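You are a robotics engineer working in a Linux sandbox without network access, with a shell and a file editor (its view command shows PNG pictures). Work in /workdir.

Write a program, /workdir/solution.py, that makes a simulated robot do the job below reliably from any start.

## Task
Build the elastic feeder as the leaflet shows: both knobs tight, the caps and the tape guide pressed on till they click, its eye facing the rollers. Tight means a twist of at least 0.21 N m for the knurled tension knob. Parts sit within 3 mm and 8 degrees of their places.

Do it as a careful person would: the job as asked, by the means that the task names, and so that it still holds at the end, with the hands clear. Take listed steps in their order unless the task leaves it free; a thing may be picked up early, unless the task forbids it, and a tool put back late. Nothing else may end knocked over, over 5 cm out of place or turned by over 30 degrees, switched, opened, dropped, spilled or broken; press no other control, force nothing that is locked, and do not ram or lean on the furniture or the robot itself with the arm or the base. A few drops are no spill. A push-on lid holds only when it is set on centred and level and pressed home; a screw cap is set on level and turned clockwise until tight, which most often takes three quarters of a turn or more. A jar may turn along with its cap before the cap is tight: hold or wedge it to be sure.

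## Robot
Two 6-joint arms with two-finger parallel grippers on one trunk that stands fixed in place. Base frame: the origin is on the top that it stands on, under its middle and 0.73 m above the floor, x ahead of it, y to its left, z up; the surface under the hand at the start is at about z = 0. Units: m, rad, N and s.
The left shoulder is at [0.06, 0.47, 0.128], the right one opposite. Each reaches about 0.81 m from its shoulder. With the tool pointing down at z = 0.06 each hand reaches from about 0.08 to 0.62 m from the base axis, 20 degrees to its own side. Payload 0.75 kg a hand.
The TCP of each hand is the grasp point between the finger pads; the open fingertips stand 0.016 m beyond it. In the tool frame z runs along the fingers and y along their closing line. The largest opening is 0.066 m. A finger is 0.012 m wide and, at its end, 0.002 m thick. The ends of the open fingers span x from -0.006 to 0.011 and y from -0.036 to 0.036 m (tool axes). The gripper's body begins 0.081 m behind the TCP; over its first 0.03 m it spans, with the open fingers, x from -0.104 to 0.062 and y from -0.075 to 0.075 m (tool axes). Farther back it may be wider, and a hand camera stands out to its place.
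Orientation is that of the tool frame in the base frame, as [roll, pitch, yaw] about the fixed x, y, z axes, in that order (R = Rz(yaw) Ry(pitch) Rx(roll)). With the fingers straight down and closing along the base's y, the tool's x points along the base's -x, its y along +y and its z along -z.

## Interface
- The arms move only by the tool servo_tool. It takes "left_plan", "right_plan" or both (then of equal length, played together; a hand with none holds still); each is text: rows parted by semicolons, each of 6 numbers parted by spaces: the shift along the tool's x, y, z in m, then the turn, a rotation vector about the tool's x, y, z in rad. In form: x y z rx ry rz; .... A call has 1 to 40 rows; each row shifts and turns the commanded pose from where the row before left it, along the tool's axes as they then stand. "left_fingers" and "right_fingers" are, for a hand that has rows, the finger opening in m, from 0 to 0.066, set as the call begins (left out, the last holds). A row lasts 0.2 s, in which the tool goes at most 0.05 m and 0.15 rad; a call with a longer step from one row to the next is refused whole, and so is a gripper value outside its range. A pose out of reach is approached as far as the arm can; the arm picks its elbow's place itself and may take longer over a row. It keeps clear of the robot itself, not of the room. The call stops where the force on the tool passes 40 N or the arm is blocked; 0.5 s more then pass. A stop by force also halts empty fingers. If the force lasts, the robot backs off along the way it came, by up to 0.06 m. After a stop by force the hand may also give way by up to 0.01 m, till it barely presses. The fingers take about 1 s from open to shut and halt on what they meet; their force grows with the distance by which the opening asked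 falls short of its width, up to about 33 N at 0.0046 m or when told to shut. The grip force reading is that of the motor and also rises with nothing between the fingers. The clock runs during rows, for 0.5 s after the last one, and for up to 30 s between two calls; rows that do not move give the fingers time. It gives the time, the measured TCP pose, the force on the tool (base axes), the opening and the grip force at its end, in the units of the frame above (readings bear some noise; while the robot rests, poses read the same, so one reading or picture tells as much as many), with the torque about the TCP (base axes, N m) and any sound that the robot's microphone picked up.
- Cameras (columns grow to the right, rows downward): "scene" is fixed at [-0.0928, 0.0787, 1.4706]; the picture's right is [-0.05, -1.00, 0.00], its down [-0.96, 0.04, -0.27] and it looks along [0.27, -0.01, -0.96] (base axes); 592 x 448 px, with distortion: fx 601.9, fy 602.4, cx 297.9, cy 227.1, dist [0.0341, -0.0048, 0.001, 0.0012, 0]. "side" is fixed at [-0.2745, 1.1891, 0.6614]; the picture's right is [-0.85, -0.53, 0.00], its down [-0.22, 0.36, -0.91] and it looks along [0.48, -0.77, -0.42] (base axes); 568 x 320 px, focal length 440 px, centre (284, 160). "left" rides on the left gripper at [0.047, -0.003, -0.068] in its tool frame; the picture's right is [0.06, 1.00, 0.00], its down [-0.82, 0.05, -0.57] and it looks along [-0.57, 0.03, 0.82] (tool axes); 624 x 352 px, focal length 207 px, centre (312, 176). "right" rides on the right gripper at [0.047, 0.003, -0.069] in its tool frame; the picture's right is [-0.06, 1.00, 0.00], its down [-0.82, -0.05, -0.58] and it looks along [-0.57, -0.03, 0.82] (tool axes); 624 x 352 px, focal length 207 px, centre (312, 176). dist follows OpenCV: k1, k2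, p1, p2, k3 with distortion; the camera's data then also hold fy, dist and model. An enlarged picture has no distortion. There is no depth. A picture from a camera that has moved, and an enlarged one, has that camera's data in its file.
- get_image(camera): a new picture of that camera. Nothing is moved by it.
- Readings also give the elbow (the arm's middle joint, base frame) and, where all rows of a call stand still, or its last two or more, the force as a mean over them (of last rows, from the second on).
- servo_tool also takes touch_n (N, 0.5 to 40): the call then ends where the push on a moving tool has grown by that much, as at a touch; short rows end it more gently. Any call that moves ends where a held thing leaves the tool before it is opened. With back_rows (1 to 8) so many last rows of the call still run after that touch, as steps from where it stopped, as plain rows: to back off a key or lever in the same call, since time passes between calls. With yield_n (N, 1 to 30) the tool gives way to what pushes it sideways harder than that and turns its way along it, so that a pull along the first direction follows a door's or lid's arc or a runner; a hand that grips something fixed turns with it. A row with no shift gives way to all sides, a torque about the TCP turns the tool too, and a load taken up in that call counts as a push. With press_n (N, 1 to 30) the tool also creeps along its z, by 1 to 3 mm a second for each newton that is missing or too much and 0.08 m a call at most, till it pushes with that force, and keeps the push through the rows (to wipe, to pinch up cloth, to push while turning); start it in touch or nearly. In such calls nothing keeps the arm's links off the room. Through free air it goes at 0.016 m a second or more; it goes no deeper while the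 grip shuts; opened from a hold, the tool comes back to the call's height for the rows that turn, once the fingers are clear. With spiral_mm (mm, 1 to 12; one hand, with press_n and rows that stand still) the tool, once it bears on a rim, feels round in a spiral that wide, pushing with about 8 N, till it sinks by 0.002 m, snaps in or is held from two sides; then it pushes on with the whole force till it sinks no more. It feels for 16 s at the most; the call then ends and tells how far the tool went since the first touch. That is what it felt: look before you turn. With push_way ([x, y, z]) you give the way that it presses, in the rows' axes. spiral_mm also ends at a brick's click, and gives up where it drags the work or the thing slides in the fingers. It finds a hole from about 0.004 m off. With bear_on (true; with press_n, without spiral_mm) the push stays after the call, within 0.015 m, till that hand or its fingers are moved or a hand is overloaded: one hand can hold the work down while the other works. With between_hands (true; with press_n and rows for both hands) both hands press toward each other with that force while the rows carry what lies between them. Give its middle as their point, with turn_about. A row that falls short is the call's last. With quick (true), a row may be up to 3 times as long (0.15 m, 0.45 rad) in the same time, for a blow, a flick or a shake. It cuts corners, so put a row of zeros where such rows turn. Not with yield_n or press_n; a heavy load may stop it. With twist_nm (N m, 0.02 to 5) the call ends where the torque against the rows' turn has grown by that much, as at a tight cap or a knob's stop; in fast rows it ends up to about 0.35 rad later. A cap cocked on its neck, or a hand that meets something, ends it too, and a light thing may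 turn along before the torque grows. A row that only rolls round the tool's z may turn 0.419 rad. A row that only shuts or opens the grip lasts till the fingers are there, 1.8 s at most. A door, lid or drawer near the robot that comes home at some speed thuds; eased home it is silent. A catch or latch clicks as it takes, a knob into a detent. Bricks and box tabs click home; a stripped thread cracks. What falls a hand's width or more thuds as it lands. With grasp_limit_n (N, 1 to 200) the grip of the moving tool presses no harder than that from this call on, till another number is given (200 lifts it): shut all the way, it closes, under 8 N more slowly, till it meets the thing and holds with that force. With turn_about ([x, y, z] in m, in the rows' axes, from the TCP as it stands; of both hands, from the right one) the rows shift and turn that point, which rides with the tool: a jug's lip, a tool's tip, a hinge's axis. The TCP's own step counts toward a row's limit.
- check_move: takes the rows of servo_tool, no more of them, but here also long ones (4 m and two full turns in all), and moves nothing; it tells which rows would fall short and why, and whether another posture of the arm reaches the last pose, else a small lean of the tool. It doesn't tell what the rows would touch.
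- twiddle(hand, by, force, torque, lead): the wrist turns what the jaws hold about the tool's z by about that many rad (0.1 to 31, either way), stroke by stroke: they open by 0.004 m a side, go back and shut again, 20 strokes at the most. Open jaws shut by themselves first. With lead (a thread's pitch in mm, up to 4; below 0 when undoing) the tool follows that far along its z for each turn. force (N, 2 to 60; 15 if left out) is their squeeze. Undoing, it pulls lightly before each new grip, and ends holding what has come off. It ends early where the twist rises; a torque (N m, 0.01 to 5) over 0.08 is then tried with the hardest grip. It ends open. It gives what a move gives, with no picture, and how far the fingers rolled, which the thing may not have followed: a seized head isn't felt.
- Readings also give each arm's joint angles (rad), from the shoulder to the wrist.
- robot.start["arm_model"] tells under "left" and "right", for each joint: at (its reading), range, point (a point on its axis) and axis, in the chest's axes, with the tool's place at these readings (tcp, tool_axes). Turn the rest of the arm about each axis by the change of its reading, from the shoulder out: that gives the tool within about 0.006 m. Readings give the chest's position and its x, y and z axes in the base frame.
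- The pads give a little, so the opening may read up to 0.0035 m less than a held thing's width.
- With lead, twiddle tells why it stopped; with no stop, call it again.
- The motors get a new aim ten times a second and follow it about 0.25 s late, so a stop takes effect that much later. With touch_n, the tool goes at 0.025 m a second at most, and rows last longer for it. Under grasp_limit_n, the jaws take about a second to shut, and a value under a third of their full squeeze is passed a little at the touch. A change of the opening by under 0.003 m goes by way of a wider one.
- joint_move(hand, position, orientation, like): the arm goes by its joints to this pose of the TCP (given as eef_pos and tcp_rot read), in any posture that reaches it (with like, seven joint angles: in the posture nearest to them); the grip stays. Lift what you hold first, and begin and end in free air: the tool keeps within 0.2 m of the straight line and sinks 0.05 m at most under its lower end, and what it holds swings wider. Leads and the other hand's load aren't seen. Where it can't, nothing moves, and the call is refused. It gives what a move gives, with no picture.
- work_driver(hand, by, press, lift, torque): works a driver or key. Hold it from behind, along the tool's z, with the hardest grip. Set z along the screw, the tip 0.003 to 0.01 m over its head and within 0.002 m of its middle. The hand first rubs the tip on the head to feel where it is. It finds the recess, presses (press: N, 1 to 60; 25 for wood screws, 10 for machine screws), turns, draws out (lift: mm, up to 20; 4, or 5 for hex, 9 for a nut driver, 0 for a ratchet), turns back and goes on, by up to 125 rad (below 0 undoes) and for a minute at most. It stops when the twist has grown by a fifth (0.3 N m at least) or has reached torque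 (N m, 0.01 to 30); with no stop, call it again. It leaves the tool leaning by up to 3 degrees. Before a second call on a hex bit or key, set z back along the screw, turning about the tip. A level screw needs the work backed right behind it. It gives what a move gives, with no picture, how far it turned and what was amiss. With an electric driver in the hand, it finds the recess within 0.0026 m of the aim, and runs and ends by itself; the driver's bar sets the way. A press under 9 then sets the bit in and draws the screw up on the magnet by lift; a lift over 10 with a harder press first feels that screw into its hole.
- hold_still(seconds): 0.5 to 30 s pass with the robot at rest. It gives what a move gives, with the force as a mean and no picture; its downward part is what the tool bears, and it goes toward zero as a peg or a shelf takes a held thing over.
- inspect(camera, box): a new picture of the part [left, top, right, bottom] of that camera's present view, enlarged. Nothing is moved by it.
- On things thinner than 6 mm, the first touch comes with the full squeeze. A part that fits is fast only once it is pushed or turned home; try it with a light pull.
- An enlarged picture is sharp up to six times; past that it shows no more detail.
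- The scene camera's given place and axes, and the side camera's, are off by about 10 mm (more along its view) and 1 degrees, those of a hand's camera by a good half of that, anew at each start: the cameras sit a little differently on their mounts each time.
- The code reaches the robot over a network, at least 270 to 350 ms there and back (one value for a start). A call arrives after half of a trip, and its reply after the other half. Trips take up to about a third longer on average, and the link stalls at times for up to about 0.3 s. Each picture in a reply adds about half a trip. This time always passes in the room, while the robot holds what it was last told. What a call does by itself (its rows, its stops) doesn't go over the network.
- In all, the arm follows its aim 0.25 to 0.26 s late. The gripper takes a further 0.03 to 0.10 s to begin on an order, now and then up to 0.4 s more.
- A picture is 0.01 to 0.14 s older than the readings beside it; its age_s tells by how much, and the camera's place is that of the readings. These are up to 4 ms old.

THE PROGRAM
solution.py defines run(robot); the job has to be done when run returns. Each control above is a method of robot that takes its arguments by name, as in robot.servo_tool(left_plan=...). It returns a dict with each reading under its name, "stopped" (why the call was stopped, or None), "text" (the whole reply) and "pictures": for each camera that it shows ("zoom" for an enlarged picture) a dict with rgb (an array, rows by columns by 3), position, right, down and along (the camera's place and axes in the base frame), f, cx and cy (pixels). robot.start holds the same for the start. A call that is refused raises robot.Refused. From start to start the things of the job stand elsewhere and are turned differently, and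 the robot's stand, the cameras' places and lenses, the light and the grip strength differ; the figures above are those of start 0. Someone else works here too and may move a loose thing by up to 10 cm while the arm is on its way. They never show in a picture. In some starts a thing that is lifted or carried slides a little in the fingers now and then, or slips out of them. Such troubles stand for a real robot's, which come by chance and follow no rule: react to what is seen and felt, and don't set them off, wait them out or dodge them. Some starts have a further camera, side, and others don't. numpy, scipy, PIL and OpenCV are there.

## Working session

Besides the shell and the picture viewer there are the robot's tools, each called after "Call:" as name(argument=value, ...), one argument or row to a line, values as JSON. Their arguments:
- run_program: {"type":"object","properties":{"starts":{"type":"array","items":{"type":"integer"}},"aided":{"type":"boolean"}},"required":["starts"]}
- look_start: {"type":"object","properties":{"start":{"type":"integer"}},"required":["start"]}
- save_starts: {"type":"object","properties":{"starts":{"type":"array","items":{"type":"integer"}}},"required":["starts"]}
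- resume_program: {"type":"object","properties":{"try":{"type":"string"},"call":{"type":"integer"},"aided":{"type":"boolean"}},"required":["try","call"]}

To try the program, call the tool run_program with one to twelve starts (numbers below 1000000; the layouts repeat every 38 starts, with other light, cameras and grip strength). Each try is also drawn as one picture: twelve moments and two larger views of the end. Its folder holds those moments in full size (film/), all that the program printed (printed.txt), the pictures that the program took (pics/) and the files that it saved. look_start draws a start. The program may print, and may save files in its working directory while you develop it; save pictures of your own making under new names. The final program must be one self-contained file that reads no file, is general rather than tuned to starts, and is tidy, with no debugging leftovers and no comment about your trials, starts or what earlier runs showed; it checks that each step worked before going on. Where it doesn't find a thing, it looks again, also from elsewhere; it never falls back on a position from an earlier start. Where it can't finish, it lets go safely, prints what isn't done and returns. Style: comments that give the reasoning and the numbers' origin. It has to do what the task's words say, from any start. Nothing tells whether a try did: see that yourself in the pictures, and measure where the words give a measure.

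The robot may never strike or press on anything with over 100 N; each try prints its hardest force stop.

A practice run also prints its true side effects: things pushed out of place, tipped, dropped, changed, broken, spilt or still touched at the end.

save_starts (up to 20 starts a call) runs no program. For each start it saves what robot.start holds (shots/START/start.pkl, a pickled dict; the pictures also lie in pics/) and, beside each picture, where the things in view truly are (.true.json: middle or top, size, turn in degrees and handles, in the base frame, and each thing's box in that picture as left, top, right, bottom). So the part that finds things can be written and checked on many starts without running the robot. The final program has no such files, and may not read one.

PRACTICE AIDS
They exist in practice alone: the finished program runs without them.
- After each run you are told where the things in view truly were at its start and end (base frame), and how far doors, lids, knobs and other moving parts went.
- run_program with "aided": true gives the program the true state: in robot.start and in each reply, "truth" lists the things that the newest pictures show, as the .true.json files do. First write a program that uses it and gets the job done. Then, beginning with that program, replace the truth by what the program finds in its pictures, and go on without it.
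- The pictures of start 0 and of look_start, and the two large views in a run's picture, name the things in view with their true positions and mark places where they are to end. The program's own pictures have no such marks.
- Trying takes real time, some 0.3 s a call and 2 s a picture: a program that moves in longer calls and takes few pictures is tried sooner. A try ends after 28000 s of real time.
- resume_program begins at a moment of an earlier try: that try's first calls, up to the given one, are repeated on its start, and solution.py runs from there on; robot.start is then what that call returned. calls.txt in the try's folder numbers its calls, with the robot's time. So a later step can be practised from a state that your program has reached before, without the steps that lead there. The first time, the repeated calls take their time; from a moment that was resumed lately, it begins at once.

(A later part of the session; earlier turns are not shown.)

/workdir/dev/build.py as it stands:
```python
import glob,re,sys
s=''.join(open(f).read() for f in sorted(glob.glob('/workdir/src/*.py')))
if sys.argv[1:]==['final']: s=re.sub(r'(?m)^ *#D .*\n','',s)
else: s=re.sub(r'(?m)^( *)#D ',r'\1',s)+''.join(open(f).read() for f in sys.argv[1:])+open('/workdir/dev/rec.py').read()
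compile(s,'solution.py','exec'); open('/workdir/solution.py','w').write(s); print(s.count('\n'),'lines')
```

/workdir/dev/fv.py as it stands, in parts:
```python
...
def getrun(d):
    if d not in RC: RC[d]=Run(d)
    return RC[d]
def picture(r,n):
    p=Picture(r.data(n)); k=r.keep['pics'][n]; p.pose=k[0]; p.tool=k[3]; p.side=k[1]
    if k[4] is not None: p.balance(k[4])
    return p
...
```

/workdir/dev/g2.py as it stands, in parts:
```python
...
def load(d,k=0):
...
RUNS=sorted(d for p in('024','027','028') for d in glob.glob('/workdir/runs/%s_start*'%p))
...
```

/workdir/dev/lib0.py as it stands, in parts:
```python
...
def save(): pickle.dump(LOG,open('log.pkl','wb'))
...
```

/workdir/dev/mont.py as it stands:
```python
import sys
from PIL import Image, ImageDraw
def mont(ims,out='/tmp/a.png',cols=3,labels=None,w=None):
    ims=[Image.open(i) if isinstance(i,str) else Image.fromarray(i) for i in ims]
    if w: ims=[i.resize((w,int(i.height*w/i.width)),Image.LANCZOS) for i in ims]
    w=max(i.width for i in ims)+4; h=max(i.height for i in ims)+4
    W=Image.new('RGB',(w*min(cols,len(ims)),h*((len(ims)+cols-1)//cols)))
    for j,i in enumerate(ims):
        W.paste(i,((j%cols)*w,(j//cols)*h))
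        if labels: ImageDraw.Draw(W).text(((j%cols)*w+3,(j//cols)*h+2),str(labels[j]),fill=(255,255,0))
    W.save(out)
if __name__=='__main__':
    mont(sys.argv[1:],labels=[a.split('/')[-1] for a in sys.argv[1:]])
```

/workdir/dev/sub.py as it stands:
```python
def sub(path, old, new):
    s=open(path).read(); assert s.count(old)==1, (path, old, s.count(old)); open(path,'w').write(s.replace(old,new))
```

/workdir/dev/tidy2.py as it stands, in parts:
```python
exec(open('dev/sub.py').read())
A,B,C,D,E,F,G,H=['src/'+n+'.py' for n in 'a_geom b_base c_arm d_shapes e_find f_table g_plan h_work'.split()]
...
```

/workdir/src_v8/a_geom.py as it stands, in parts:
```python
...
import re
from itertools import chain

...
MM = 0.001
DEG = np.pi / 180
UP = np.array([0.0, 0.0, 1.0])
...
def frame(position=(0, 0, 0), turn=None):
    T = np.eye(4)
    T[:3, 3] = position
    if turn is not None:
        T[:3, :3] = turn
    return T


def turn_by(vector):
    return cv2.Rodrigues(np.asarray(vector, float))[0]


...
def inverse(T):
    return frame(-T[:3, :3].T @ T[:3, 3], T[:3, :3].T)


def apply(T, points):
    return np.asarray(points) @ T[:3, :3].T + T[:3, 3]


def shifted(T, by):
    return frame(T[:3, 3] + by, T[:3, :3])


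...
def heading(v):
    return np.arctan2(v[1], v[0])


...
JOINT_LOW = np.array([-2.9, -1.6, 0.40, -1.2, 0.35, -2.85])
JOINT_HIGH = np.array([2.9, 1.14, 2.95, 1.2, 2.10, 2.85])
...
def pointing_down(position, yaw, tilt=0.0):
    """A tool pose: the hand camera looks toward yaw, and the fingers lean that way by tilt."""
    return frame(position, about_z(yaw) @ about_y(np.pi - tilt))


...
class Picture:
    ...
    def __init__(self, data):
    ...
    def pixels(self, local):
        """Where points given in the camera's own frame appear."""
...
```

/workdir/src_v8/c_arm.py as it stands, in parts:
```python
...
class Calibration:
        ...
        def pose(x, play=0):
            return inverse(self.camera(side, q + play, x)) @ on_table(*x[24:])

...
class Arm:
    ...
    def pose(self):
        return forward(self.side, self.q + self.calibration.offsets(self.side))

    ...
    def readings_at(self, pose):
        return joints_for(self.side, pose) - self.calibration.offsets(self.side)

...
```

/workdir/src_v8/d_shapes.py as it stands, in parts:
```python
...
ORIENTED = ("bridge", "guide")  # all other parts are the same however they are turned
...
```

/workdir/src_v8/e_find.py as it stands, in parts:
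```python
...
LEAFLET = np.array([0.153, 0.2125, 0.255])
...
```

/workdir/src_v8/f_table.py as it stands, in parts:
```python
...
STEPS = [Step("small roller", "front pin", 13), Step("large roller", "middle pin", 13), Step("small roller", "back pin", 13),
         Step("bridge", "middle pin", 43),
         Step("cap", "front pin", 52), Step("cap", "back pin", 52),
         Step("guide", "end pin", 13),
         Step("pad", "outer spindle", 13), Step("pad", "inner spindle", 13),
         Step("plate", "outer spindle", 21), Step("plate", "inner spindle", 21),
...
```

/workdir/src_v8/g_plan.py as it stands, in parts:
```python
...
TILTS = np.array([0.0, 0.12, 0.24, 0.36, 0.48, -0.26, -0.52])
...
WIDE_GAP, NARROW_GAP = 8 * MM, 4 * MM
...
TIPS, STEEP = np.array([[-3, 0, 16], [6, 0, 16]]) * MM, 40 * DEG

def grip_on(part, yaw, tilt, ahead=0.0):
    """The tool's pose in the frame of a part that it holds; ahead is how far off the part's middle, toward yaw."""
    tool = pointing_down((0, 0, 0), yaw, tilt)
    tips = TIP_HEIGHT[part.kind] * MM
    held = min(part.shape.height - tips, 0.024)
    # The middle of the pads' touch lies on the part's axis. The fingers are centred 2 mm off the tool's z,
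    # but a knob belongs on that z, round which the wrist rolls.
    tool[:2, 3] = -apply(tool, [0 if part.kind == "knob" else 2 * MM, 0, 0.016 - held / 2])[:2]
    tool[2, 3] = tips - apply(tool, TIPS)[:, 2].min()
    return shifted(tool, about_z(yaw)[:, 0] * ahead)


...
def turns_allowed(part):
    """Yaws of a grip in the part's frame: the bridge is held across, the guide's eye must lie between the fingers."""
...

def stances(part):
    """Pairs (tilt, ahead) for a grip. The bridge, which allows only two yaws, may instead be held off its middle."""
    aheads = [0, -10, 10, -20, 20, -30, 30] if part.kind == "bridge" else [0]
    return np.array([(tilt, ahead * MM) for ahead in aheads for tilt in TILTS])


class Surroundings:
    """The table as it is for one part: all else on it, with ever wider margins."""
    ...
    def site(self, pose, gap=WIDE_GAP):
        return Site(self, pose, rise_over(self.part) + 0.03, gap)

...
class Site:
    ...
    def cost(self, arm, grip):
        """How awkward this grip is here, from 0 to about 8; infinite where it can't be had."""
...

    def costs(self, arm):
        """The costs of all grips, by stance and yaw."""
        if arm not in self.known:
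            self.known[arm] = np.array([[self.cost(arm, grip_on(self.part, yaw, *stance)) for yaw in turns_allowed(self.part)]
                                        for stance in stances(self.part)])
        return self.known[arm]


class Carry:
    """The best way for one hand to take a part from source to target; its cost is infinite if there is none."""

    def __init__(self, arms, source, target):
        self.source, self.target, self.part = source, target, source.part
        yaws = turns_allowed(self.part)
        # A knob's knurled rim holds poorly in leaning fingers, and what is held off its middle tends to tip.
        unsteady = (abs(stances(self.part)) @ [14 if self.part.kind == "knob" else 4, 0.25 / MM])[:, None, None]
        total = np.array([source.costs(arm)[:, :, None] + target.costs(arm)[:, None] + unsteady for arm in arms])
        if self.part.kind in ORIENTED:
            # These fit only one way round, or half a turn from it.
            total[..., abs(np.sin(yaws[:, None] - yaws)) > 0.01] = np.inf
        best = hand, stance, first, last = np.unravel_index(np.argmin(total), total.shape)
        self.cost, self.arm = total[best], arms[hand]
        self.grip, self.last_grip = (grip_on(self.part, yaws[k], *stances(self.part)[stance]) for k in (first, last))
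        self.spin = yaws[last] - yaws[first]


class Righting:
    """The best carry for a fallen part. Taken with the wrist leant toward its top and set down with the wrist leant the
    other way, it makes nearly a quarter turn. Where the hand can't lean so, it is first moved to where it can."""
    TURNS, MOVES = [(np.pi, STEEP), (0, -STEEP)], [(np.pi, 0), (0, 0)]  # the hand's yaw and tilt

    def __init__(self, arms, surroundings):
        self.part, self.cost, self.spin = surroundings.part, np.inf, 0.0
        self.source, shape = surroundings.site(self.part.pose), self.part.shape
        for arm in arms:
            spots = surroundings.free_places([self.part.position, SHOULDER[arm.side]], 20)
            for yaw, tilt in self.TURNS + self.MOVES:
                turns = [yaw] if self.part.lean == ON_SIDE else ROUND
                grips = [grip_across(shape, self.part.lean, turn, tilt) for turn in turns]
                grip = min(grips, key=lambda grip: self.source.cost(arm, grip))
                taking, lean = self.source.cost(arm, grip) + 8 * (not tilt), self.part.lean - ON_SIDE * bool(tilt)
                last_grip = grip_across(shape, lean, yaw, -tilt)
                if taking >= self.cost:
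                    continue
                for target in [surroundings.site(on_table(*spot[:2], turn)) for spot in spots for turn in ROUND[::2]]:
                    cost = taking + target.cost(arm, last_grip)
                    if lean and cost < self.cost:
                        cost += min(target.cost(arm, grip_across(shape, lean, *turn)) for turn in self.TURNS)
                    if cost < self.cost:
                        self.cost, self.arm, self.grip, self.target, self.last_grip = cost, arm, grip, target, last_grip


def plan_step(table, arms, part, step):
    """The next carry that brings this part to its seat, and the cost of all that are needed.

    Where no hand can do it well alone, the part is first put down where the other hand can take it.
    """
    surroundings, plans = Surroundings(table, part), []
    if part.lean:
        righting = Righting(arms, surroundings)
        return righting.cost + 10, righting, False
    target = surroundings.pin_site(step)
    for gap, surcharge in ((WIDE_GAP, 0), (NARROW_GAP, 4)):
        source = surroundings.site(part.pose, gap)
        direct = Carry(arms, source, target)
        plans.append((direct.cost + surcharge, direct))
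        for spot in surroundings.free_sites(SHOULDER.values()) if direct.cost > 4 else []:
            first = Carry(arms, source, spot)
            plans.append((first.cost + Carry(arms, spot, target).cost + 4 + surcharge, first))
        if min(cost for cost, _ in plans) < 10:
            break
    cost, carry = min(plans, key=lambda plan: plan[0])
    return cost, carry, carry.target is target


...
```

```bash
cd /workdir; python - <<'E'
import pickle
s=pickle.load(open('shots/0/start.pkl','rb'))
import pprint
pprint.pprint(s['arm_model']['right'])
E
cat runs/030_start22/dbg.txt | tail -40; ls runs/030_start22/film
```

```text
{'at': [1.04772, 0.27663, 0.0, 1.00182, 0.00384, 1.87571, 1.04493],
 'axis': [[0.0, 0.0, 1.0],
          [-0.8663, 0.4995, 0.0],
          [0.0, 0.0, 0.0],
          [-0.8663, 0.4995, 0.0],
          [0.4783, 0.8296, 0.2882],
          [-0.8669, 0.4985, 0.0037],
          [-0.0094, -0.009, -0.9999]],
 'point': [[0.06, -0.47, -0.048],
           [0.06, -0.47, 0.0],
           [0.06, -0.47, 0.0],
           [0.1295, -0.3494, 0.2724],
           [0.2252, -0.1835, 0.33],
           [0.273, -0.1005, 0.3588],
           [0.272, -0.1014, 0.2541]],
 'range': [[-3.05433, 3.05433],
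           [-1.81514, 1.22173],
           [0.0, 0.0],
           [0.03491, 3.10669],
           [-3.05433, 3.05433],
           [-1.8326, 2.19911],
           [-3.05433, 3.05433]],
 'slides': [False, False, False, False, False, False, False],
 'tcp': [0.2712, -0.1023, 0.1591],
 'tool_axes': [[-1.0, -0.0032, 0.0087],
               [-0.0033, 1.0, -0.009],
               [-0.0086, -0.009, -0.9999]]}
[192]   . r 4 [ 443. -298.  237.] err [-1.5 -0.9 -0.2] F [-1. -0. -3.] w 65.7 t [ 0.  0. -2.  2.]  
[193]   . r 0 [ 444. -291.  220.] err [ 0.5 -0.2  0.3] F [1. 1. 1.] w 65.7 t [ 0.  0. -2.  2.]  
[194] SETBACK no hand can take the bridge
[195]   . r 4 [ 441. -297.  235.] err [-1.7 -0.  -2.2] F [-0.  0. -1.] w 65.7 t [ 0.  0. -2.  2.]  
[196]   . r 0 [ 442. -292.  220.] err [ 0.5 -0.6 -0. ] F [0. 1. 2.] w 65.7 t [ 0.  0. -2.  2.]  
[197] SETBACK no hand can take the bridge
[198]   . r 4 [ 444. -297.  233.] err [ 0.5 -0.5 -3.9] F [-1.  0. -2.] w 65.7 t [ 0.  0. -2.  2.]  
[199]   . r 0 [ 442. -291.  220.] err [-0.1 -0.3 -0.3] F [ 1. -0.  2.] w 65.7 t [ 0.  0. -2.  2.]  
[200] SETBACK no hand can take the bridge
[201]   . r 4 [ 444. -298.  237.] err [ 0.2 -0.1 -0.8] F [-0. -1. -2.] w 65.7 t [ 0.  0. -2.  2.]  
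[202]   . r 0 [ 442. -292.  220.] err [ 0.1 -0.3 -0.1] F [1. 0. 2.] w 65.7 t [ 0.  0. -2.  2.]  
[203] SETBACK no hand can take the bridge
[204]   . r 4 [ 443. -297.  237.] err [-0.5 -0.3 -0.2] F [ 0.  1. -3.] w 65.7 t [ 0.  0. -2.  2.]  
[205]   . r 0 [ 443. -291.  221.] err [-0.  -0.4  0.6] F [0. 0. 2.] w 65.7 t [ 0.  0. -2.  2.]  
[206] SETBACK no hand can take the bridge
[207]   . r 4 [ 444. -297.  236.] err [-0.3 -0.3 -1.4] F [ 0. -0. -2.] w 65.7 t [ 0.  0. -2.  2.]  
[208]   . r 0 [ 442. -292.  220.] err [-0.1 -0.6 -0.3] F [1. 0. 2.] w 65.7 t [ 0.  0. -2.  2.]  
[209] SETBACK no hand can take the bridge
[210]   . r 4 [ 444. -297.  237.] err [ 0.  -0.3 -0.1] F [ 0. -1. -2.] w 65.7 t [ 0.  0. -2.  2.]  
[211]   . r 0 [ 443. -291.  220.] err [ 0.5 -0.1  0.2] F [1. 2. 3.] w 65.7 t [ 0.  0. -2.  2.]  
[212] SETBACK no hand can take the bridge
[213]   . r 4 [ 444. -297.  235.] err [-0.4  0.1 -2.2] F [ 0.  0. -2.] w 65.7 t [ 0.  0. -2.  2.]  
[214]   . r 0 [ 442. -291.  220.] err [-0.1  0.1  0. ] F [1. 0. 2.] w 65.7 t [ 0.  0. -2.  2.]  
[215] SETBACK no hand can take the bridge
[216]   . r 4 [ 444. -297.  236.] err [-0.2  0.2 -1.3] F [-0.  0. -2.] w 65.7 t [ 0.  0. -2.  2.]  
[217]   . r 0 [ 443. -291.  220.] err [ 0.2 -0.2  0. ] F [0. 0. 1.] w 65.7 t [ 0.  0. -2.  2.]  
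[218] SETBACK no hand can take the bridge
[219]   . r 4 [ 443. -296.  234.] err [-0.8  0.6 -3.3] F [-0.  0. -1.] w 65.7 t [ 0.  0. -2.  2.]  
[220]   . r 0 [ 443. -291.  220.] err [ 0.2 -0.1 -0.2] F [0. 0. 1.] w 65.7 t [ 0.  0. -2.  2.]  
[221] SETBACK no hand can take the bridge
[222]   . r 4 [ 444. -297.  237.] err [-0.2 -0.1 -0.4] F [-1. -0. -2.] w 65.7 t [ 0.  0. -2.  2.]  
[223]   . r 0 [ 443. -291.  220.] err [ 0.  -0.3 -0.3] F [0. 0. 3.] w 65.7 t [ 0.  0. -2.  2.]  
[224] SETBACK no hand can take the bridge
[225]   . r 4 [ 443. -296.  236.] err [-0.1  0.4 -1.7] F [-0. -0. -2.] w 65.7 t [ 0.  0. -2.  2.]  
[226]   . r 0 [ 442. -291.  220.] err [-0.1 -0.3  0.2] F [ 0. -1.  2.] w 65.7 t [ 0.  0. -2.  2.]  
[227] SETBACK no hand can take the bridge
[227] UNFINISHED no hand can take the bridge
[228]   . r 34 [ 113. -757.  317.] err [-0.2  0.5 -1.3] F [-0. -0. -2.] w 65.7 t [ 0.  0. -2.  2.]  
[229]   . r 0 [ 119. -759.  301.] err [-0.6  0.9  0.7] F [ 0. -1.  1.] w 65.7 t [ 0.  0. -2.  2.]  
[230] real 368 cpu 113
00_0s.png
01_18s.png
02_46s.png
03_75s.png
04_104s.png
05_130s.png
06_164s.png
07_207s.png
08_260s.png
09_332s.png
10_399s.png
11_456s.png
```

```bash
cd /workdir/dev; cat ld.py; cat fv.py; cat rec.py | head -80; ls ../runs/030_start22/pics | grep png | tail -12
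```

```text
import sys,pickle,glob,os; sys.path.insert(0,'/workdir/dev'); sys.path.insert(0,'/workdir')
os.environ.setdefault("OPENBLAS_NUM_THREADS","1")
import numpy as np, cv2
cv2.setNumThreads(1)
import ctypes; _l=ctypes.CDLL("libc.so.6"); _l.mallopt(-3,1<<25); _l.mallopt(-1,1<<30)
from PIL import Image
from mont import mont
np.set_printoptions(precision=4,suppress=True,linewidth=200)
def src(*names):
    g={}
    exec(''.join(open(f).read() for f in sorted(glob.glob('/workdir/src/*.py')) if not names or os.path.basename(f)[0] in names),g); return g
class Run:
    def __init__(s,d):
        s.d=d if os.path.isdir(d) else glob.glob('/workdir/runs/'+d)[0]; L=pickle.load(open(s.d+'/log.pkl','rb')); s.start,s.calls,s.keep=L['start'],L['calls'],L['keep']
        s.files={}
        fs=[f for f in sorted(glob.glob(s.d+'/pics/*.png'),key=lambda f:int(os.path.basename(f).split('_')[0])) if int(os.path.basename(f).split('_')[0])>0]
        idx=[i+1 for i,c in enumerate(s.calls) if isinstance(c[2],dict) and c[2].get('pictures')]
        fs=fs[len(fs)-len(idx):]
        s.files=dict(zip(idx,fs))
    def data(s,n):
        d=dict(list(s.calls[n-1][2]['pictures'].values())[0]); d['rgb']=np.array(Image.open(s.files[n]).convert('RGB')); return d
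# view fits: python fv.py run:call ...
from ld import *
G=src('a','b','c','d'); globals().update(G)
RC={}
def getrun(d):
    if d not in RC: RC[d]=Run(d)
    return RC[d]
def picture(r,n):
    p=Picture(r.data(n)); k=r.keep['pics'][n]; p.pose=k[0]; p.tool=k[3]; p.side=k[1]
    if k[4] is not None: p.balance(k[4])
    return p
def overlay(p,shape,pose,col=(0,255,255),im=None):
    im=p.rgb.astype(np.uint8).copy() if im is None else im
    for u in p.pixels(apply(pose,shape.details(inverse(pose)[:3,3])[0])): cv2.circle(im,tuple(np.round(u*8).astype(int).tolist()),8,col,-1,cv2.LINE_AA,3)
    return im
if __name__=='__main__':
    ims=[];labs=[]
    for a in sys.argv[1:]:
        d,ns=a.split(':'); r=getrun(d)
        for n in map(int,ns.split(',')):
            p=picture(r,n); f=[f for f in r.keep['fits'] if f[2]==n]
            ims.append(overlay(p,SHAPES[f[0][1]],f[0][3]) if f else p.rgb.astype(np.uint8)); labs.append('%s:%d '%(d,n)+('%s %.2f %.2f'%(f[0][0],f[0][4],f[0][5]) if f else ''))
    mont(ims,cols=3 if len(ims)>4 else 2,labels=labs)


# ---- DEV recorder
import pickle, sys, time, traceback, ctypes
cv2.setNumThreads(1)
try: _l=ctypes.CDLL("libc.so.6"); _l.mallopt(-3,1<<25); _l.mallopt(-1,1<<28)
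except Exception: pass
np.set_printoptions(precision=4,suppress=True,linewidth=200,legacy='1.25')
CALLS=[]; OUT=open('dbg.txt','w'); KEEP={'pics':{},'fits':[],'steps':[],'moves':[]}
def dbg(*a): print('[%d]'%len(CALLS),*a,file=OUT,flush=True)
def note_picture(p,arm):
    p.n=len(CALLS); KEEP['pics'][p.n]=(p.pose,arm and arm.side,arm and arm.q,arm and arm.pose,np.median(arm.woods,0) if arm and arm.woods else None)
def note_fit(tag,part,p,pose,score,share,ref=None): KEEP['fits'].append((tag,part.kind,p.n,pose,score,share,ref))
def note_move(arm,r,rows,o):
    s=arm.side; KEEP['moves'].append((len(CALLS),s,arm.aim.copy(),arm.q.copy(),arm.trim.copy(),arm.direction.copy()))
    dbg('  .',s[0],len(rows),(arm.pose[:3,3]*1e3).round(),'err',((arm.pose-arm.aimed_pose)[:3,3]*1e3).round(1),'F',np.round(r.get(s+'_mean force',r[s+'_force'])),'w %.1f'%(arm.width*1e3),'t',(arm.trim*1e3).round(),arm.hitch or '',r.get('heard') or '')
def note_step(job,step):
    c=job.calibration; KEEP['steps'].append((len(CALLS),str(step),c.x.copy(),c.covariance.copy(),dict(c.given_mount),[(p.kind,p.pose,p.score,list(p.shades)) for p in job.table.loose],job.table.leaflet,job.overview.correction,[(a.command,a.aim,a.direction,a.trim,np.median(a.woods,0)) for a in job.arms]))
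    dbg('DONE',step)
def strip(r): return {a:(b if a!='pictures' else {c:{x:y for x,y in p.items() if x!='rgb'} for c,p in b.items()}) for a,b in r.items()}
class Rec:
    def __init__(s,robot): 
        s._r=robot; s.start=robot.start; s.Refused=robot.Refused
        if 'arm_model' not in s.start or s.start.get('time',1)>0:
            s.start=dict(robot.hold_still(seconds=0.5)); s.start['arm_model']={k:{'at':s.start[k+'_joint angles']} for k in ('left','right')}
    def __getattr__(s,n):
        f=getattr(s._r,n)
        def g(**k):
            try: r=f(**k)
            except s._r.Refused as e:
                CALLS.append((n,k,str(e))); dbg('REFUSED',n,e); raise
            CALLS.append((n,k,strip(r))); return r
        return g
_run=run
def run(robot):
    t0=time.time()
    try: _run(Rec(robot))
    except Exception: dbg(traceback.format_exc()); print(traceback.format_exc()[-400:])
    finally:
        job=KEEP.pop('job',None)
        if job: c=job.calibration; KEEP['cal']=(c.x,c.covariance,c.given_mount)
        pickle.dump(dict(start=strip(robot.start),calls=CALLS,keep=KEEP),open('log.pkl','wb')); dbg('real',round(time.time()-t0),'cpu',round(time.process_time()))
230_right.png
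234_right.png
237_right.png
240_right.png
244_right.png
247_right.png
250_right.png
254_right.png
257_right.png
260_right.png
264_right.png
267_scene.png
```

```bash
cd /workdir/dev; cat > h1.py <<'E'
from fv import *
import g2
t,A=g2.load('030_start22',-1); p=[p for p in t.loose if p.kind=='bridge'][0]
r=getrun('030_start22'); ns=[n for n in sorted(r.keep['pics']) if r.keep['pics'][n][1]=='right']
print(ns, t.leaflet[:3,3], p.pose[:3,3])
ims=[]
for n in [ns[1],ns[2],ns[-2],ns[-1]]:
    pic=picture(r,n); im=cv2.resize(pic.rgb.astype(np.uint8),None,fx=1.5,fy=1.5)
    b,h,H=g2.LEAFLET
    c=np.array([[0,-h,0],[0,h,0],[b,h,H],[b,-h,H],[0,-h,0]])
    pts=np.vstack([np.linspace(c[i],c[i+1],60) for i in range(4)])
    pts=np.vstack([apply(t.leaflet,pts),apply(p.pose,p.shape.foot)])
    loc=apply(inverse(pic.pose),pts)
    for u in pic.pixels(loc[loc[:,2]>.02]): cv2.circle(im,tuple(np.round((u+.5)*1.5).astype(int).tolist()),1,(255,0,255),-1)
    ims.append(im)
Image.fromarray(np.vstack([np.hstack(ims[:2]),np.hstack(ims[2:])])).save('/tmp/a.png')
E
python h1.py
```

```text
[31, 34, 37, 40, 43, 63, 64, 67, 70, 73, 76, 77, 80, 81, 83, 84, 91, 92, 96, 97, 100, 103, 106, 109, 110, 113, 114, 117, 118, 121, 122, 124, 125, 132, 133, 137, 138, 141, 144, 147, 150, 151, 154, 155, 157, 158, 165, 166, 170, 173, 176, 179, 182, 185, 188, 191, 194, 197, 200, 203, 206, 209, 212, 215, 218, 221, 224, 227] [0.48 0.02 0.  ] [ 0.5329 -0.2497  0.    ]
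```

View /tmp/a.png

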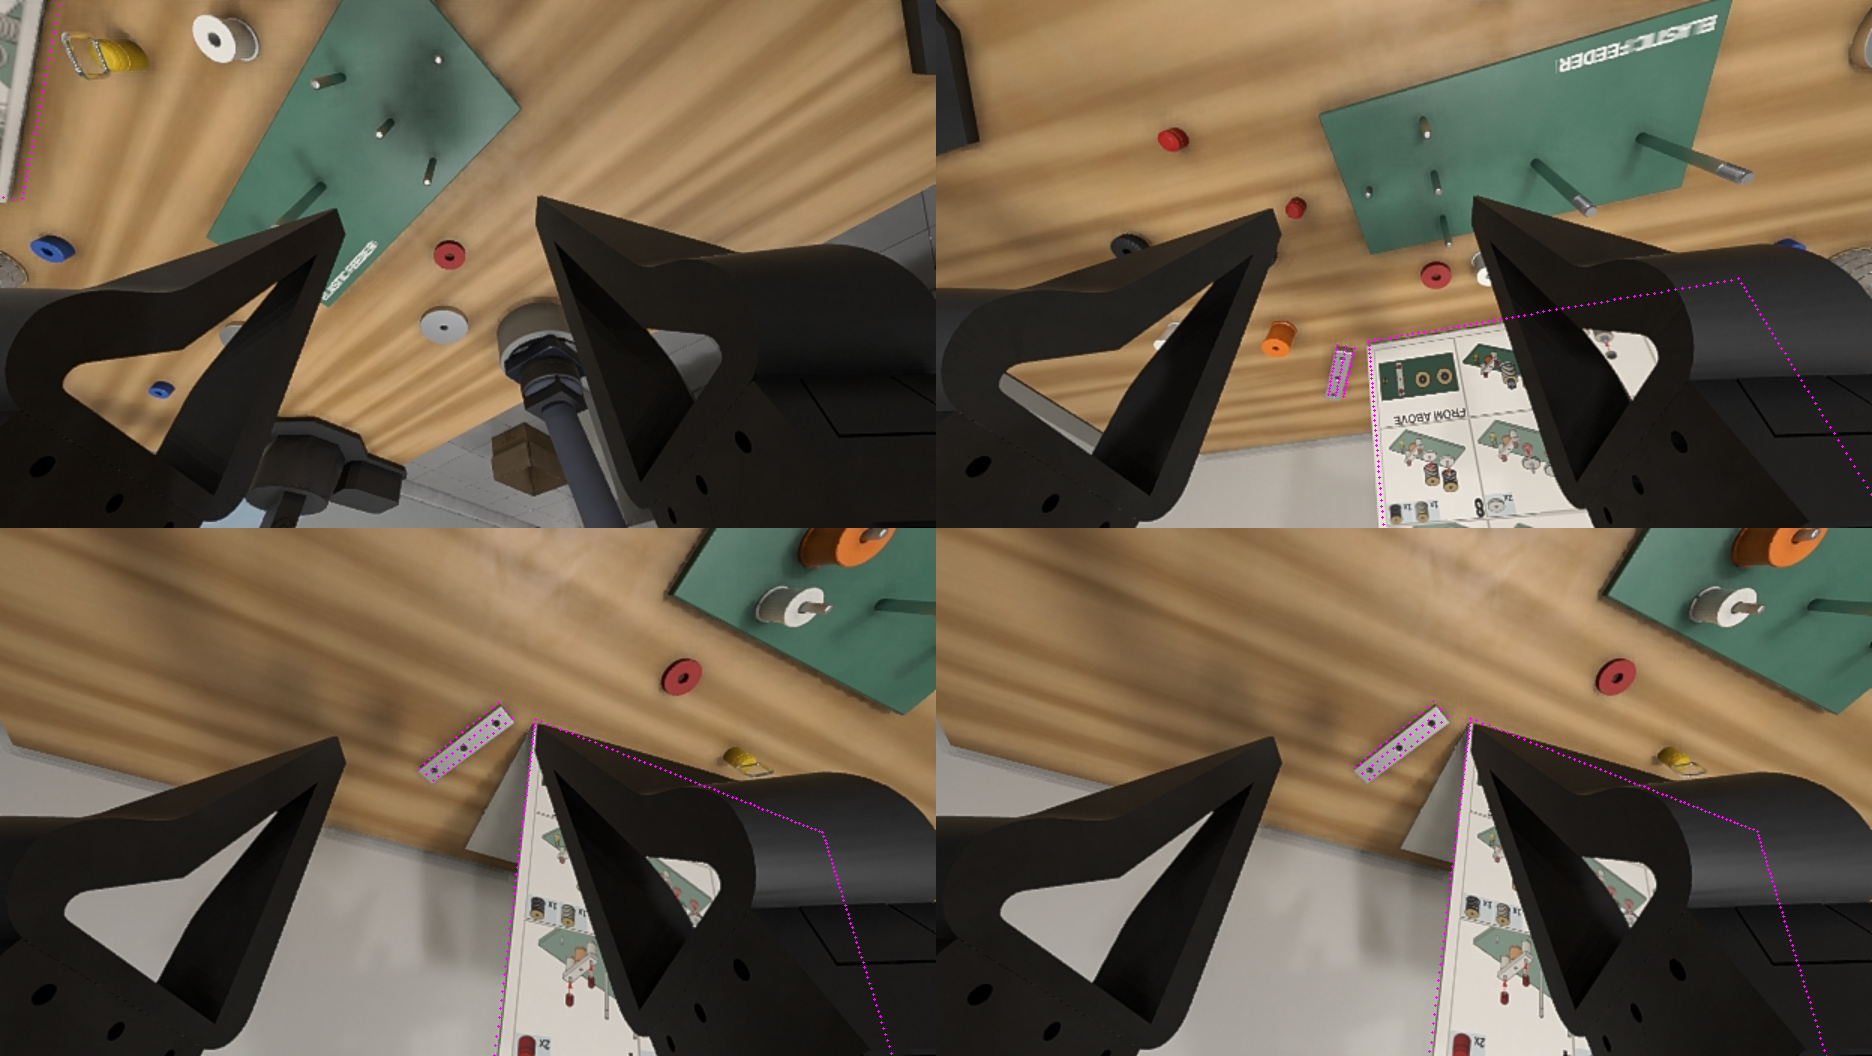

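```bash
cd /workdir/dev; cat > h2.py <<'E'
from g2 import *
t,A=load('030_start22',-1); p=[p for p in t.loose if p.kind=='bridge'][0]
S=Surroundings(t,p); site=S.site(p.pose,NARROW_GAP); pts=site.points; arm=A[1]
b,h,H=LEAFLET
def dist(P):
    q=apply(inverse(t.leaflet),P)
    n=np.array([-H,0,b])/np.hypot(H,b)
    d1=q@n; d2=abs(q[:,1])-h
    d=np.where((d1>0)&(d2>0),np.hypot(d1,d2),np.maximum(d1,d2))
    return d
for yaw in turns_allowed(p):
    print('yaw',round(yaw/DEG))
    for tilt in (-.7,-.6,-.52,-.39,-.26,0,.24,.36,.48,.6,.7):
        row=[]
        for ahead in np.array([-48,-40,-30,-20,0,20,30,40,48])*MM:
            tool=p.pose@grip_on(p,yaw,tilt,ahead); q=np.array([arm.readings_at(tool),arm.readings_at(shifted(tool,UP*site.rise))])
            sp=np.minimum((q-JOINT_LOW).min(0),(JOINT_HIGH-q).min(0)); 
            d=dist(apply(tool,pts)); i=np.argmin(d)
            row.append('%4d%s%-13s'%(d[i]/MM,'x%d'%np.argmin(sp) if sp.min()<.02 else '  ',','.join('%d'%v for v in pts[i]/MM)))
        print('%5.2f'%tilt,''.join(row))
E
python h2.py
```

```text
yaw -90
-0.70  -13  28,75,-80     -12  36,75,-80      -7x436,75,-80      -3x236,75,-80       5x236,75,-80      14x236,75,-80      19x236,75,-80      23x236,75,-80      27x236,75,-80    
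-0.60  -14  20,75,-80     -13  28,75,-80     -12  36,75,-80      -7  36,75,-80       1x236,75,-80      10x236,75,-80      15x236,75,-80      19x236,75,-80      23x236,75,-80    
-0.52  -14  12,75,-80     -13  20,75,-80     -12  28,75,-80     -11  36,75,-80      -2  36,75,-80       6x236,75,-80      11x236,75,-80      16x236,75,-80      19x236,75,-80    
-0.39  -15  4,75,-80      -14  12,75,-80     -14  20,75,-80     -13  28,75,-80      -7  36,75,-80       1  36,75,-80       5x236,75,-80      10x236,75,-80      13x236,75,-80    
-0.26  -14  -12,75,-80    -14  -4,75,-80     -13  4,75,-80      -12  20,75,-80     -13  36,75,-80      -4  36,75,-80       0  36,75,-80       4  36,75,-80       8x236,75,-80    
 0.00  -14  -36,75,-80    -14  -28,75,-80    -13  -20,75,-80    -13  -4,75,-80     -14  12,75,-80     -13  36,75,-80     -11  36,75,-80      -6  36,75,-80      -3  36,75,-80    
 0.24    3  -22,41,-40     -1  -36,75,-80     -8  -36,75,-80    -11  -36,75,-80    -13  -12,75,-80    -14  12,75,-80     -15  28,75,-80     -16  36,75,-80     -12  36,75,-80    
 0.36    4  -5,33,-20       4  16,29,-10       0  -36,75,-80     -6  -36,75,-80    -13  -20,75,-80    -15  4,75,-80      -15  12,75,-80     -17  28,75,-80     -17  36,75,-80    
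 0.48    5  2,29,-10        3  16,29,-10       2  19,33,-20       0  1,41,-40      -12  -36,75,-80    -14  -12,75,-80    -16  4,75,-80      -18  20,75,-80     -17  36,75,-80    
 0.60    4  2,29,-10        2  16,29,-10       1  19,33,-20       2  1,41,-40       -4  -36,75,-80    -14  -20,75,-80    -16  -4,75,-80     -18  12,75,-80     -19  28,75,-80    
 0.70    4  2,29,-10        2  16,29,-10       1  19,33,-20       1  -10,41,-40     -2  25,41,-40     -13  -36,75,-80    -15  -20,75,-80    -18  4,75,-80      -21  20,75,-80    
yaw 90
-0.70  -19  -12,-75,-80   -17  4,-75,-80     -16  20,-75,-80    -12  36,-75,-80     -2  -22,-41,-40     1  13,-41,-40      1  -14,-33,-20     2  -11,-29,-10     5  2,-29,-10    
-0.60  -19  -20,-75,-80   -17  -4,-75,-80    -15  12,-75,-80    -14  28,-75,-80     -2  36,-75,-80      2  13,-41,-40      1  -14,-33,-20     3  -11,-29,-10     5  2,-29,-10    
-0.52  -18  -28,-75,-80   -17  -12,-75,-80   -16  4,-75,-80     -14  20,-75,-80     -8  36,-75,-80      1  1,-41,-40       2  -14,-33,-20     3  -11,-29,-10     5  2,-29,-10    
-0.39  -17  -36,-75,-80   -16  -20,-75,-80   -15  -12,-75,-80   -15  4,-75,-80     -13  28,-75,-80     -2  36,-75,-80      2  -14,-33,-20     3  25,-41,-40      4  10,-33,-20   
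-0.26  -15  -36,-75,-80   -15  -28,-75,-80   -16  -20,-75,-80   -13  -4,-75,-80    -13  12,-75,-80    -12  36,-75,-80     -4  36,-75,-80      2  13,-41,-40      3  25,-41,-40   
 0.00   -5  -36,-75,-80    -8  -36,-75,-80   -13  -36,-75,-80   -14  -28,-75,-80   -13  -12,-75,-80   -14  12,-75,-80    -14  20,-75,-80    -13  28,-75,-80    -13  36,-75,-80   
 0.24    5  -36,-75,-80     1  -36,-75,-80    -2  -36,-75,-80    -7  -36,-75,-80   -12  -28,-75,-80   -14  -12,-75,-80   -13  -4,-75,-80    -13  12,-75,-80    -13  12,-75,-80   
 0.36   10x2-36,-75,-80     7x2-36,-75,-80     2  -36,-75,-80    -1  -36,-75,-80   -10  -36,-75,-80   -13  -20,-75,-80   -14  -12,-75,-80   -15  -4,-75,-80    -15  4,-75,-80    
 0.48   16x2-36,-75,-80    12x2-36,-75,-80     8x2-36,-75,-80     3x2-36,-75,-80    -5  -36,-75,-80   -11  -28,-75,-80   -12  -20,-75,-80   -13  -12,-75,-80   -14  -4,-75,-80   
 0.60   21x2-36,-75,-80    18x2-36,-75,-80    13x2-36,-75,-80     8x2-36,-75,-80     0x2-36,-75,-80    -9  -36,-75,-80   -13  -36,-75,-80   -13  -28,-75,-80   -14  -20,-75,-80  
 0.70   26x2-36,-75,-80    22x2-36,-75,-80    17x2-36,-75,-80    13x2-36,-75,-80     4x2-36,-75,-80    -4x2-36,-75,-80    -9  -36,-75,-80   -13  -36,-75,-80   -14  -28,-75,-80  
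```

```bash
cd /workdir; cp -r src src_v8b; grep -n "stances\|\.costs(\|Carry(" src/*.py; python - <<'E'
exec(open('dev/sub.py').read())
P='src/g_plan.py'
sub(P,'''def grip_on(part, yaw, tilt, ahead=0.0):
    """The tool's pose in the frame of a part that it holds; ahead is how far off the part's middle, toward yaw."""
    tool = pointing_down((0, 0, 0), yaw, tilt)
''','''def grip_on(part, yaw, tilt, ahead=0.0, bank=0.0):
    """The tool's pose in the frame of a part that it holds; ahead is off the part's middle, toward yaw, and bank a lean sideways."""
    tool = pointing_down((0, 0, 0), yaw, tilt) @ frame(turn=turn_by([bank, 0, 0]))
''')
sub(P,'''    tool[2, 3] = tips - apply(tool, TIPS)[:, 2].min()
    return shifted''','''    tool[2, 3] = tips + abs(bank) * part.shape.radius - apply(tool, TIPS)[:, 2].min()
    return shifted''')
sub(P,'''def stances(part):
    """Pairs (tilt, ahead) for a grip. The bridge, which allows only two yaws, may instead be held off its middle."""
    aheads = [0, -10, 10, -20, 20, -30, 30] if part.kind == "bridge" else [0]
    return np.array([(tilt, ahead * MM) for ahead in aheads for tilt in TILTS])
''','''def stances(part, rough):
    """Pairs of a grip's (tilt, ahead, bank) and what its unsteadiness costs, the steadiest first.

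    The bridge allows only two yaws. For a rough carry out of a tight place it may also be held off its middle, and with
    a bank of 0.12 rad, which takes the hand's body 12 mm aside and lifts one fingertip by only 3 mm.
    """
    odd = product(np.array([0, -20, 20, -30, 30, -40, 40]) * MM, (0, -0.12, 0.12)) if rough and part.kind == "bridge" else [(0, 0)]
    # A knob's knurled rim holds poorly in leaning fingers.
    weights = [14 if part.kind == "knob" else 4, 0.05 / MM, 10]
    return sorted((((tilt, *rest), np.abs([tilt, *rest]) @ weights) for rest in odd for tilt in TILTS), key=lambda pair: pair[1])
''')
sub(P,'''    def costs(self, arm):
        """The costs of all grips, by stance and yaw."""
        if arm not in self.known:
            self.known[arm] = np.array([[self.cost(arm, grip_on(self.part, yaw, *stance)) for yaw in turns_allowed(self.part)]
                                        for stance in stances(self.part)])
        return self.known[arm]
''','''    def costs(self, arm, stance):
        """The costs of the grips in this stance, by yaw."""
        if (arm, stance) not in self.known:
            grips = [grip_on(self.part, yaw, *stance) for yaw in turns_allowed(self.part)]
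            self.known[arm, stance] = np.array([self.cost(arm, grip) for grip in grips])
        return self.known[arm, stance]
''')
s=open(P).read()
a=s.index('    def __init__(self, arms, source, target):'); b=s.index('\n\nclass Righting')
s=s[:a]+'''    def __init__(self, arms, source, target, rough=False):
        self.source, self.target, self.part, self.cost = source, target, source.part, np.inf
        yaws = turns_allowed(self.part)
        # Some parts fit only one way round, or half a turn from it.
        barred = (abs(np.sin(yaws[:, None] - yaws)) > 0.01) & (self.part.kind in ORIENTED)
        for (stance, unsteady), arm in product(stances(self.part, rough), arms):
            if unsteady < self.cost and source.costs(arm, stance).min() + unsteady < self.cost:
                total = np.where(barred, np.inf, source.costs(arm, stance)[:, None] + target.costs(arm, stance) + unsteady)
                if total.min() < self.cost:
                    first, last = yaws[list(np.unravel_index(np.argmin(total), total.shape))]
                    self.cost, self.arm, self.spin = total.min(), arm, last - first
                    self.grip, self.last_grip = grip_on(self.part, first, *stance), grip_on(self.part, last, *stance)
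'''+s[b:]
open(P,'w').write(s)
sub(P,"first = Carry(arms, source, spot)","first = Carry(arms, source, spot, rough=True)")
sub(P,'''    for arm in arms:
        for (tilt, _), costs in zip(stances(knob), site.costs(arm)):
            for first in range(len(yaws)):
                order = (first - np.arange(len(yaws))) % len(yaws)
                length = np.argmin(costs[order] < 5)
                if length > 3:
                    merit = length - 10 * (tilt != 0) - 20 * abs(tilt) - 2 * costs[order[:length]].mean()
                    plans.append((merit, arm, tilt, yaws[first] - 10 * DEG * np.arange(length)))
''','''    for arm, tilt, first in product(arms, TILTS, range(len(yaws))):
        costs = site.costs(arm, (tilt,))[(first - np.arange(len(yaws))) % len(yaws)]
        length = np.argmin(costs < 5)
        if length > 3:
            merit = length - 10 * (tilt != 0) - 20 * abs(tilt) - 2 * costs[:length].mean()
            plans.append((merit, arm, tilt, yaws[first] - 10 * DEG * np.arange(length)))
''')
sub('src/a_geom.py','from itertools import chain','from itertools import chain, product')
E
cat dev/g7.py dev/g8.py; sed -n '/^def plan_step/,/^def plan_strokes/p' src/g_plan.py
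```

```text
src/g_plan.py:54:def stances(part):
src/g_plan.py:127:                                        for stance in stances(self.part)])
src/g_plan.py:138:        unsteady = (abs(stances(self.part)) @ [14 if self.part.kind == "knob" else 4, 0.25 / MM])[:, None, None]
src/g_plan.py:139:        total = np.array([source.costs(arm)[:, :, None] + target.costs(arm)[:, None] + unsteady for arm in arms])
src/g_plan.py:145:        self.grip, self.last_grip = (grip_on(self.part, yaws[k], *stances(self.part)[stance]) for k in (first, last))
src/g_plan.py:187:        direct = Carry(arms, source, target)
src/g_plan.py:190:            first = Carry(arms, source, spot)
src/g_plan.py:191:            plans.append((first.cost + Carry(arms, spot, target).cost + 4 + surcharge, first))
src/g_plan.py:203:        for (tilt, _), costs in zip(stances(knob), site.costs(arm)):
src/h_work.py:525:        carry = Carry(self.arms, site, site)
from g2 import *
for d in RUNS[int(sys.argv[1])::2]:
    t,A=load(d,2); ps=[p for p in t.loose if p.kind=='bridge']
    if d.endswith('start22'): ps[0].pose=on_table(.523,-.256,61*DEG)
    t0=time.time(); c,carry,direct=plan_step(t,A,ps[0],STEPS[3])
    print(os.path.basename(d)[4:],'%.1f'%c,direct,carry.arm.side[0],'tilt %.2f'%np.arccos(-carry.grip[2,2]),'y %.0f'%(apply(carry.grip,[.002,0,.0125])[1]/MM),'%.1fs'%(time.time()-t0),end=' | ')
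for d,k,pose in pickle.load(open('/tmp/bad%s.pkl'%sys.argv[1],'rb')):
    t,A=load(d,k); p=[p for p in t.loose if p.kind=='bridge'][0]; p.pose=pose; print('\nbad',os.path.basename(d),pose[:2,3],round(heading(pose[:,0])/DEG),plan_step(t,A,p,STEPS[3])[0])
from g2 import *
t,A=load('030_start22',-1); r=Run('030_start22')
p=[p for p in t.loose if p.kind=='bridge'][0]; print(t.leaflet[:2,3],heading(t.leaflet[:,0])/DEG,p.position,heading(p.pose[:,0])/DEG,p.score)
n=173; P=Picture(r.data(n)); P.pose=r.keep['pics'][n][0]; P.balance(r.keep['pics'][n][4])
print([(round(s,2),q[:2,3],round(heading(q[:,0])/DEG)) for s,k,q in find_parts(P,['bridge'],t.level,around(p.position,.15))][:3])
t.absorb(P,around(p.position,.15)); print(p.position,heading(p.pose[:,0])/DEG, [(q.kind,q.position[:2].round(3)) for q in t.loose if np.linalg.norm(q.position-p.position)<.16])
for pose in (p.pose,on_table(.523,-.256,61*DEG)):
    S=Surroundings(t,p); site=S.site(pose,NARROW_GAP); c=site.costs(A[1]); print([(stances(p)[i].round(2).tolist(),j,round(c[i,j],1)) for i,j in np.argwhere(np.isfinite(c))])
print(r.keep['steps'][-1][2][24:])
def plan_step(table, arms, part, step):
    """The next carry that brings this part to its seat, and the cost of all that are needed.

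    Where no hand can do it well alone, the part is first put down where the other hand can take it.
    """
    surroundings, plans = Surroundings(table, part), []
    if part.lean:
        righting = Righting(arms, surroundings)
        return righting.cost + 10, righting, False
    target = surroundings.pin_site(step)
    for gap, surcharge in ((WIDE_GAP, 0), (NARROW_GAP, 4)):
        source = surroundings.site(part.pose, gap)
        direct = Carry(arms, source, target)
        plans.append((direct.cost + surcharge, direct))
        for spot in surroundings.free_sites(SHOULDER.values()) if direct.cost > 4 else []:
            first = Carry(arms, source, spot, rough=True)
            plans.append((first.cost + Carry(arms, spot, target).cost + 4 + surcharge, first))
        if min(cost for cost, _ in plans) < 10:
            break
    cost, carry = min(plans, key=lambda plan: plan[0])
    return cost, carry, carry.target is target


def plan_strokes(table, arms, knob, pose):
```

```bash
cd /workdir/dev; cat > h3.py <<'E'
from g2 import *
def show(c,carry,direct,t0):
    if not np.isfinite(c): return 'NONE'
    g=carry.grip; return '%.1f %s %s tilt %.2f bank %.2f y %.0f src %.1f gap %d %.1fs'%(c,'direct' if direct else 'via',carry.arm.side[0],np.arcsin(g[2,0]),np.arcsin(g[2,1]),apply(g,[.002,0,.0125])[1]/MM,carry.source.cost(carry.arm,g),carry.source.gap/MM,time.time()-t0)
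if sys.argv[1]=='0':
    for d in RUNS:
        t,A=load(d,2); ps=[p for p in t.loose if p.kind=='bridge']
        t0=time.time(); print(os.path.basename(d)[4:],show(*plan_step(t,A,ps[0],STEPS[3]),t0))
    for i in '01':
      for d,k,pose in pickle.load(open('/tmp/bad%s.pkl'%i,'rb')):
        t,A=load(d,k); p=[p for p in t.loose if p.kind=='bridge'][0]; p.pose=pose; t0=time.time(); print('bad',os.path.basename(d),pose[:2,3],round(heading(pose[:,0])/DEG),show(*plan_step(t,A,p,STEPS[3]),t0))
else:
    for dx,dy in [(0,0),(-8,0),(8,0),(0,5),(0,10),(0,-6),(8,8),(-10,-7)]:
        t,A=load('030_start22',-1); p=[p for p in t.loose if p.kind=='bridge'][0]; p.pose=shifted(p.pose,[dx*MM,dy*MM,0])
        t0=time.time(); print(dx,dy,show(*plan_step(t,A,p,STEPS[3]),t0))
E
python h3.py 0 > /tmp/o0 2>&1 & python h3.py 1; wait; cat /tmp/o0
```

```text
0 0 9.6 via r tilt 0.26 bank 0.12 y -40 src 0.7 gap 8 0.8s
-8 0 9.5 via r tilt 0.26 bank 0.12 y -40 src 0.6 gap 8 0.8s
8 0 9.9 via r tilt 0.26 bank 0.12 y -40 src 1.0 gap 8 0.7s
0 5 11.1 via r tilt 0.26 bank 0.12 y -40 src 2.2 gap 8 1.3s
0 10 16.4 via r tilt -0.36 bank -0.11 y -40 src 7.1 gap 8 1.1s
0 -6 9.0 via r tilt 0.26 bank 0.12 y -30 src 0.6 gap 8 0.8s
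8 8 13.1 via r tilt -0.36 bank -0.11 y -40 src 3.8 gap 8 1.1s
-10 -7 8.6 via r tilt 0.52 bank 0.10 y 0 src 0.7 gap 8 0.9s
start11 3.2 direct r tilt -0.48 bank 0.00 y 0 src 0.6 gap 8 0.1s
start15 4.7 via r tilt -0.00 bank 0.00 y 0 src 0.0 gap 8 0.4s
start18 2.6 direct r tilt 0.26 bank 0.00 y 0 src 0.9 gap 8 0.1s
start6 0.6 direct r tilt -0.00 bank 0.00 y 0 src 0.0 gap 8 0.0s
start9 0.7 direct l tilt -0.00 bank 0.00 y 0 src 0.1 gap 8 0.1s
start10 5.8 via r tilt -0.00 bank 0.00 y 0 src 0.3 gap 8 0.9s
start12 0.6 direct r tilt -0.00 bank 0.00 y 0 src 0.0 gap 8 0.0s
start13 0.7 direct r tilt -0.00 bank 0.00 y 0 src 0.1 gap 8 0.0s
start14 0.7 direct r tilt -0.00 bank 0.00 y 0 src 0.1 gap 8 0.1s
start16 3.6 direct r tilt -0.48 bank 0.00 y 0 src 1.1 gap 8 0.1s
start19 0.7 direct r tilt -0.00 bank 0.00 y 0 src 0.1 gap 8 0.1s
start20 0.7 direct r tilt -0.00 bank 0.00 y 0 src 0.1 gap 8 0.0s
start21 0.7 direct r tilt -0.00 bank 0.00 y 0 src 0.0 gap 8 0.0s
start22 9.6 via r tilt 0.26 bank 0.12 y -40 src 0.7 gap 8 0.8s
start23 0.6 direct r tilt -0.00 bank 0.00 y 0 src 0.1 gap 8 0.1s
start24 0.7 direct r tilt -0.00 bank 0.00 y 0 src 0.1 gap 8 0.1s
start25 0.7 direct r tilt -0.00 bank 0.00 y 0 src 0.1 gap 8 0.1s
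start26 2.2 direct r tilt 0.26 bank 0.00 y 0 src 0.6 gap 8 0.1s
start27 0.6 direct r tilt -0.00 bank 0.00 y 0 src 0.1 gap 8 0.1s
bad 024_start11 [ 0.5471 -0.3232] 87 12.2 via r tilt -0.36 bank 0.11 y 40 src 2.8 gap 8 1.6s
bad 024_start9 [ 0.262  -0.1106] 69 7.3 via r tilt -0.12 bank 0.00 y 40 src 0.2 gap 8 0.9s
```

```bash
cd /workdir; python dev/build.py; python dev/undef.py; cat dev/lg.sh dev/sum.sh; grep -n "SETBACK\|pressed guide\|pressed cap\|== the guide\|DONE the guide" runs/030_start122/dbg.txt;  grep -n "SETBACK\|BLOCKED" runs/030_start24/dbg.txt runs/030_start131/dbg.txt
```

```text
2319 lines
undefined set()
attrs ['CDLL', 'all', 'any', 'append', 'as_euler', 'as_matrix', 'as_rotvec', 'astype', 'copy', 'default_rng', 'dump', 'findall', 'format_exc', 'from_euler', 'from_matrix', 'from_rotvec', 'get', 'get_image', 'hold_still', 'inspect', 'inv', 'items', 'join', 'joint_move', 'mallopt', 'max', 'mean', 'min', 'norm', 'pop', 'process_time', 'reduce', 'remove', 'reshape', 'round', 'servo_tool', 'setdefault', 'solve', 'sort', 'sum', 'svd', 'time', 'tolist', 'transpose', 'values']
unused []
#!/bin/bash
# lg.sh run from to [nomoves]
awk -F'[][]' -v a=$2 -v b=$3 '$2>=a && $2<=b' /workdir/runs/$1/dbg.txt | { [ -n "$4" ] && grep -vE "$4" || cat; } | cut -c1-135 | sed -E 's/ +/ /g; s/\[ /[/g; s/ \]/]/g'
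#!/bin/bash
for d in /workdir/runs/$1_start*; do echo "--- $d"; grep -E 'SETBACK|REFUSED|UNFIN|BLOCKED|FAILED|Trace|Error|turned.*True|on pin guide|leans' $d/dbg.txt | sed -E 's/ +/ /g; s/(leans [a-z ]+\[[^]]*\]).*/\1/' | cut -c1-140; echo "snaps: $(grep -cE "pressed (cap|guide).*snap" $d/dbg.txt)"; done
261:[221] pressed cap height -0.3 ['snap']
300:[254] pressed cap height -0.3 ['snap']
307:[259] == the guide on the end pin right cost 3.8 direct [0.119 0.036] tilt 0.26 lean 0.0
336:[284] pressed guide height -0.1 ['snap']
342:[289] SETBACK the guide on the end pin hasn't clicked
356:[302] pressed guide height -0.9 []
362:[307] SETBACK the guide on the end pin hasn't clicked
376:[320] pressed guide height -1.5 []
382:[325] DONE the guide on the end pin
runs/030_start24/dbg.txt:370:[310] entered pad 3.0 BLOCKED
runs/030_start24/dbg.txt:384:[320] entered pad 1.1 BLOCKED
runs/030_start24/dbg.txt:402:[334] SETBACK the pad on the outer spindle isn't down
runs/030_start131/dbg.txt:128:[110] SETBACK the large roller isn't where it was seen
runs/030_start131/dbg.txt:334:[282] SETBACK things lie otherwise than planned
runs/030_start131/dbg.txt:599:[503] SETBACK the spool slipped out
```

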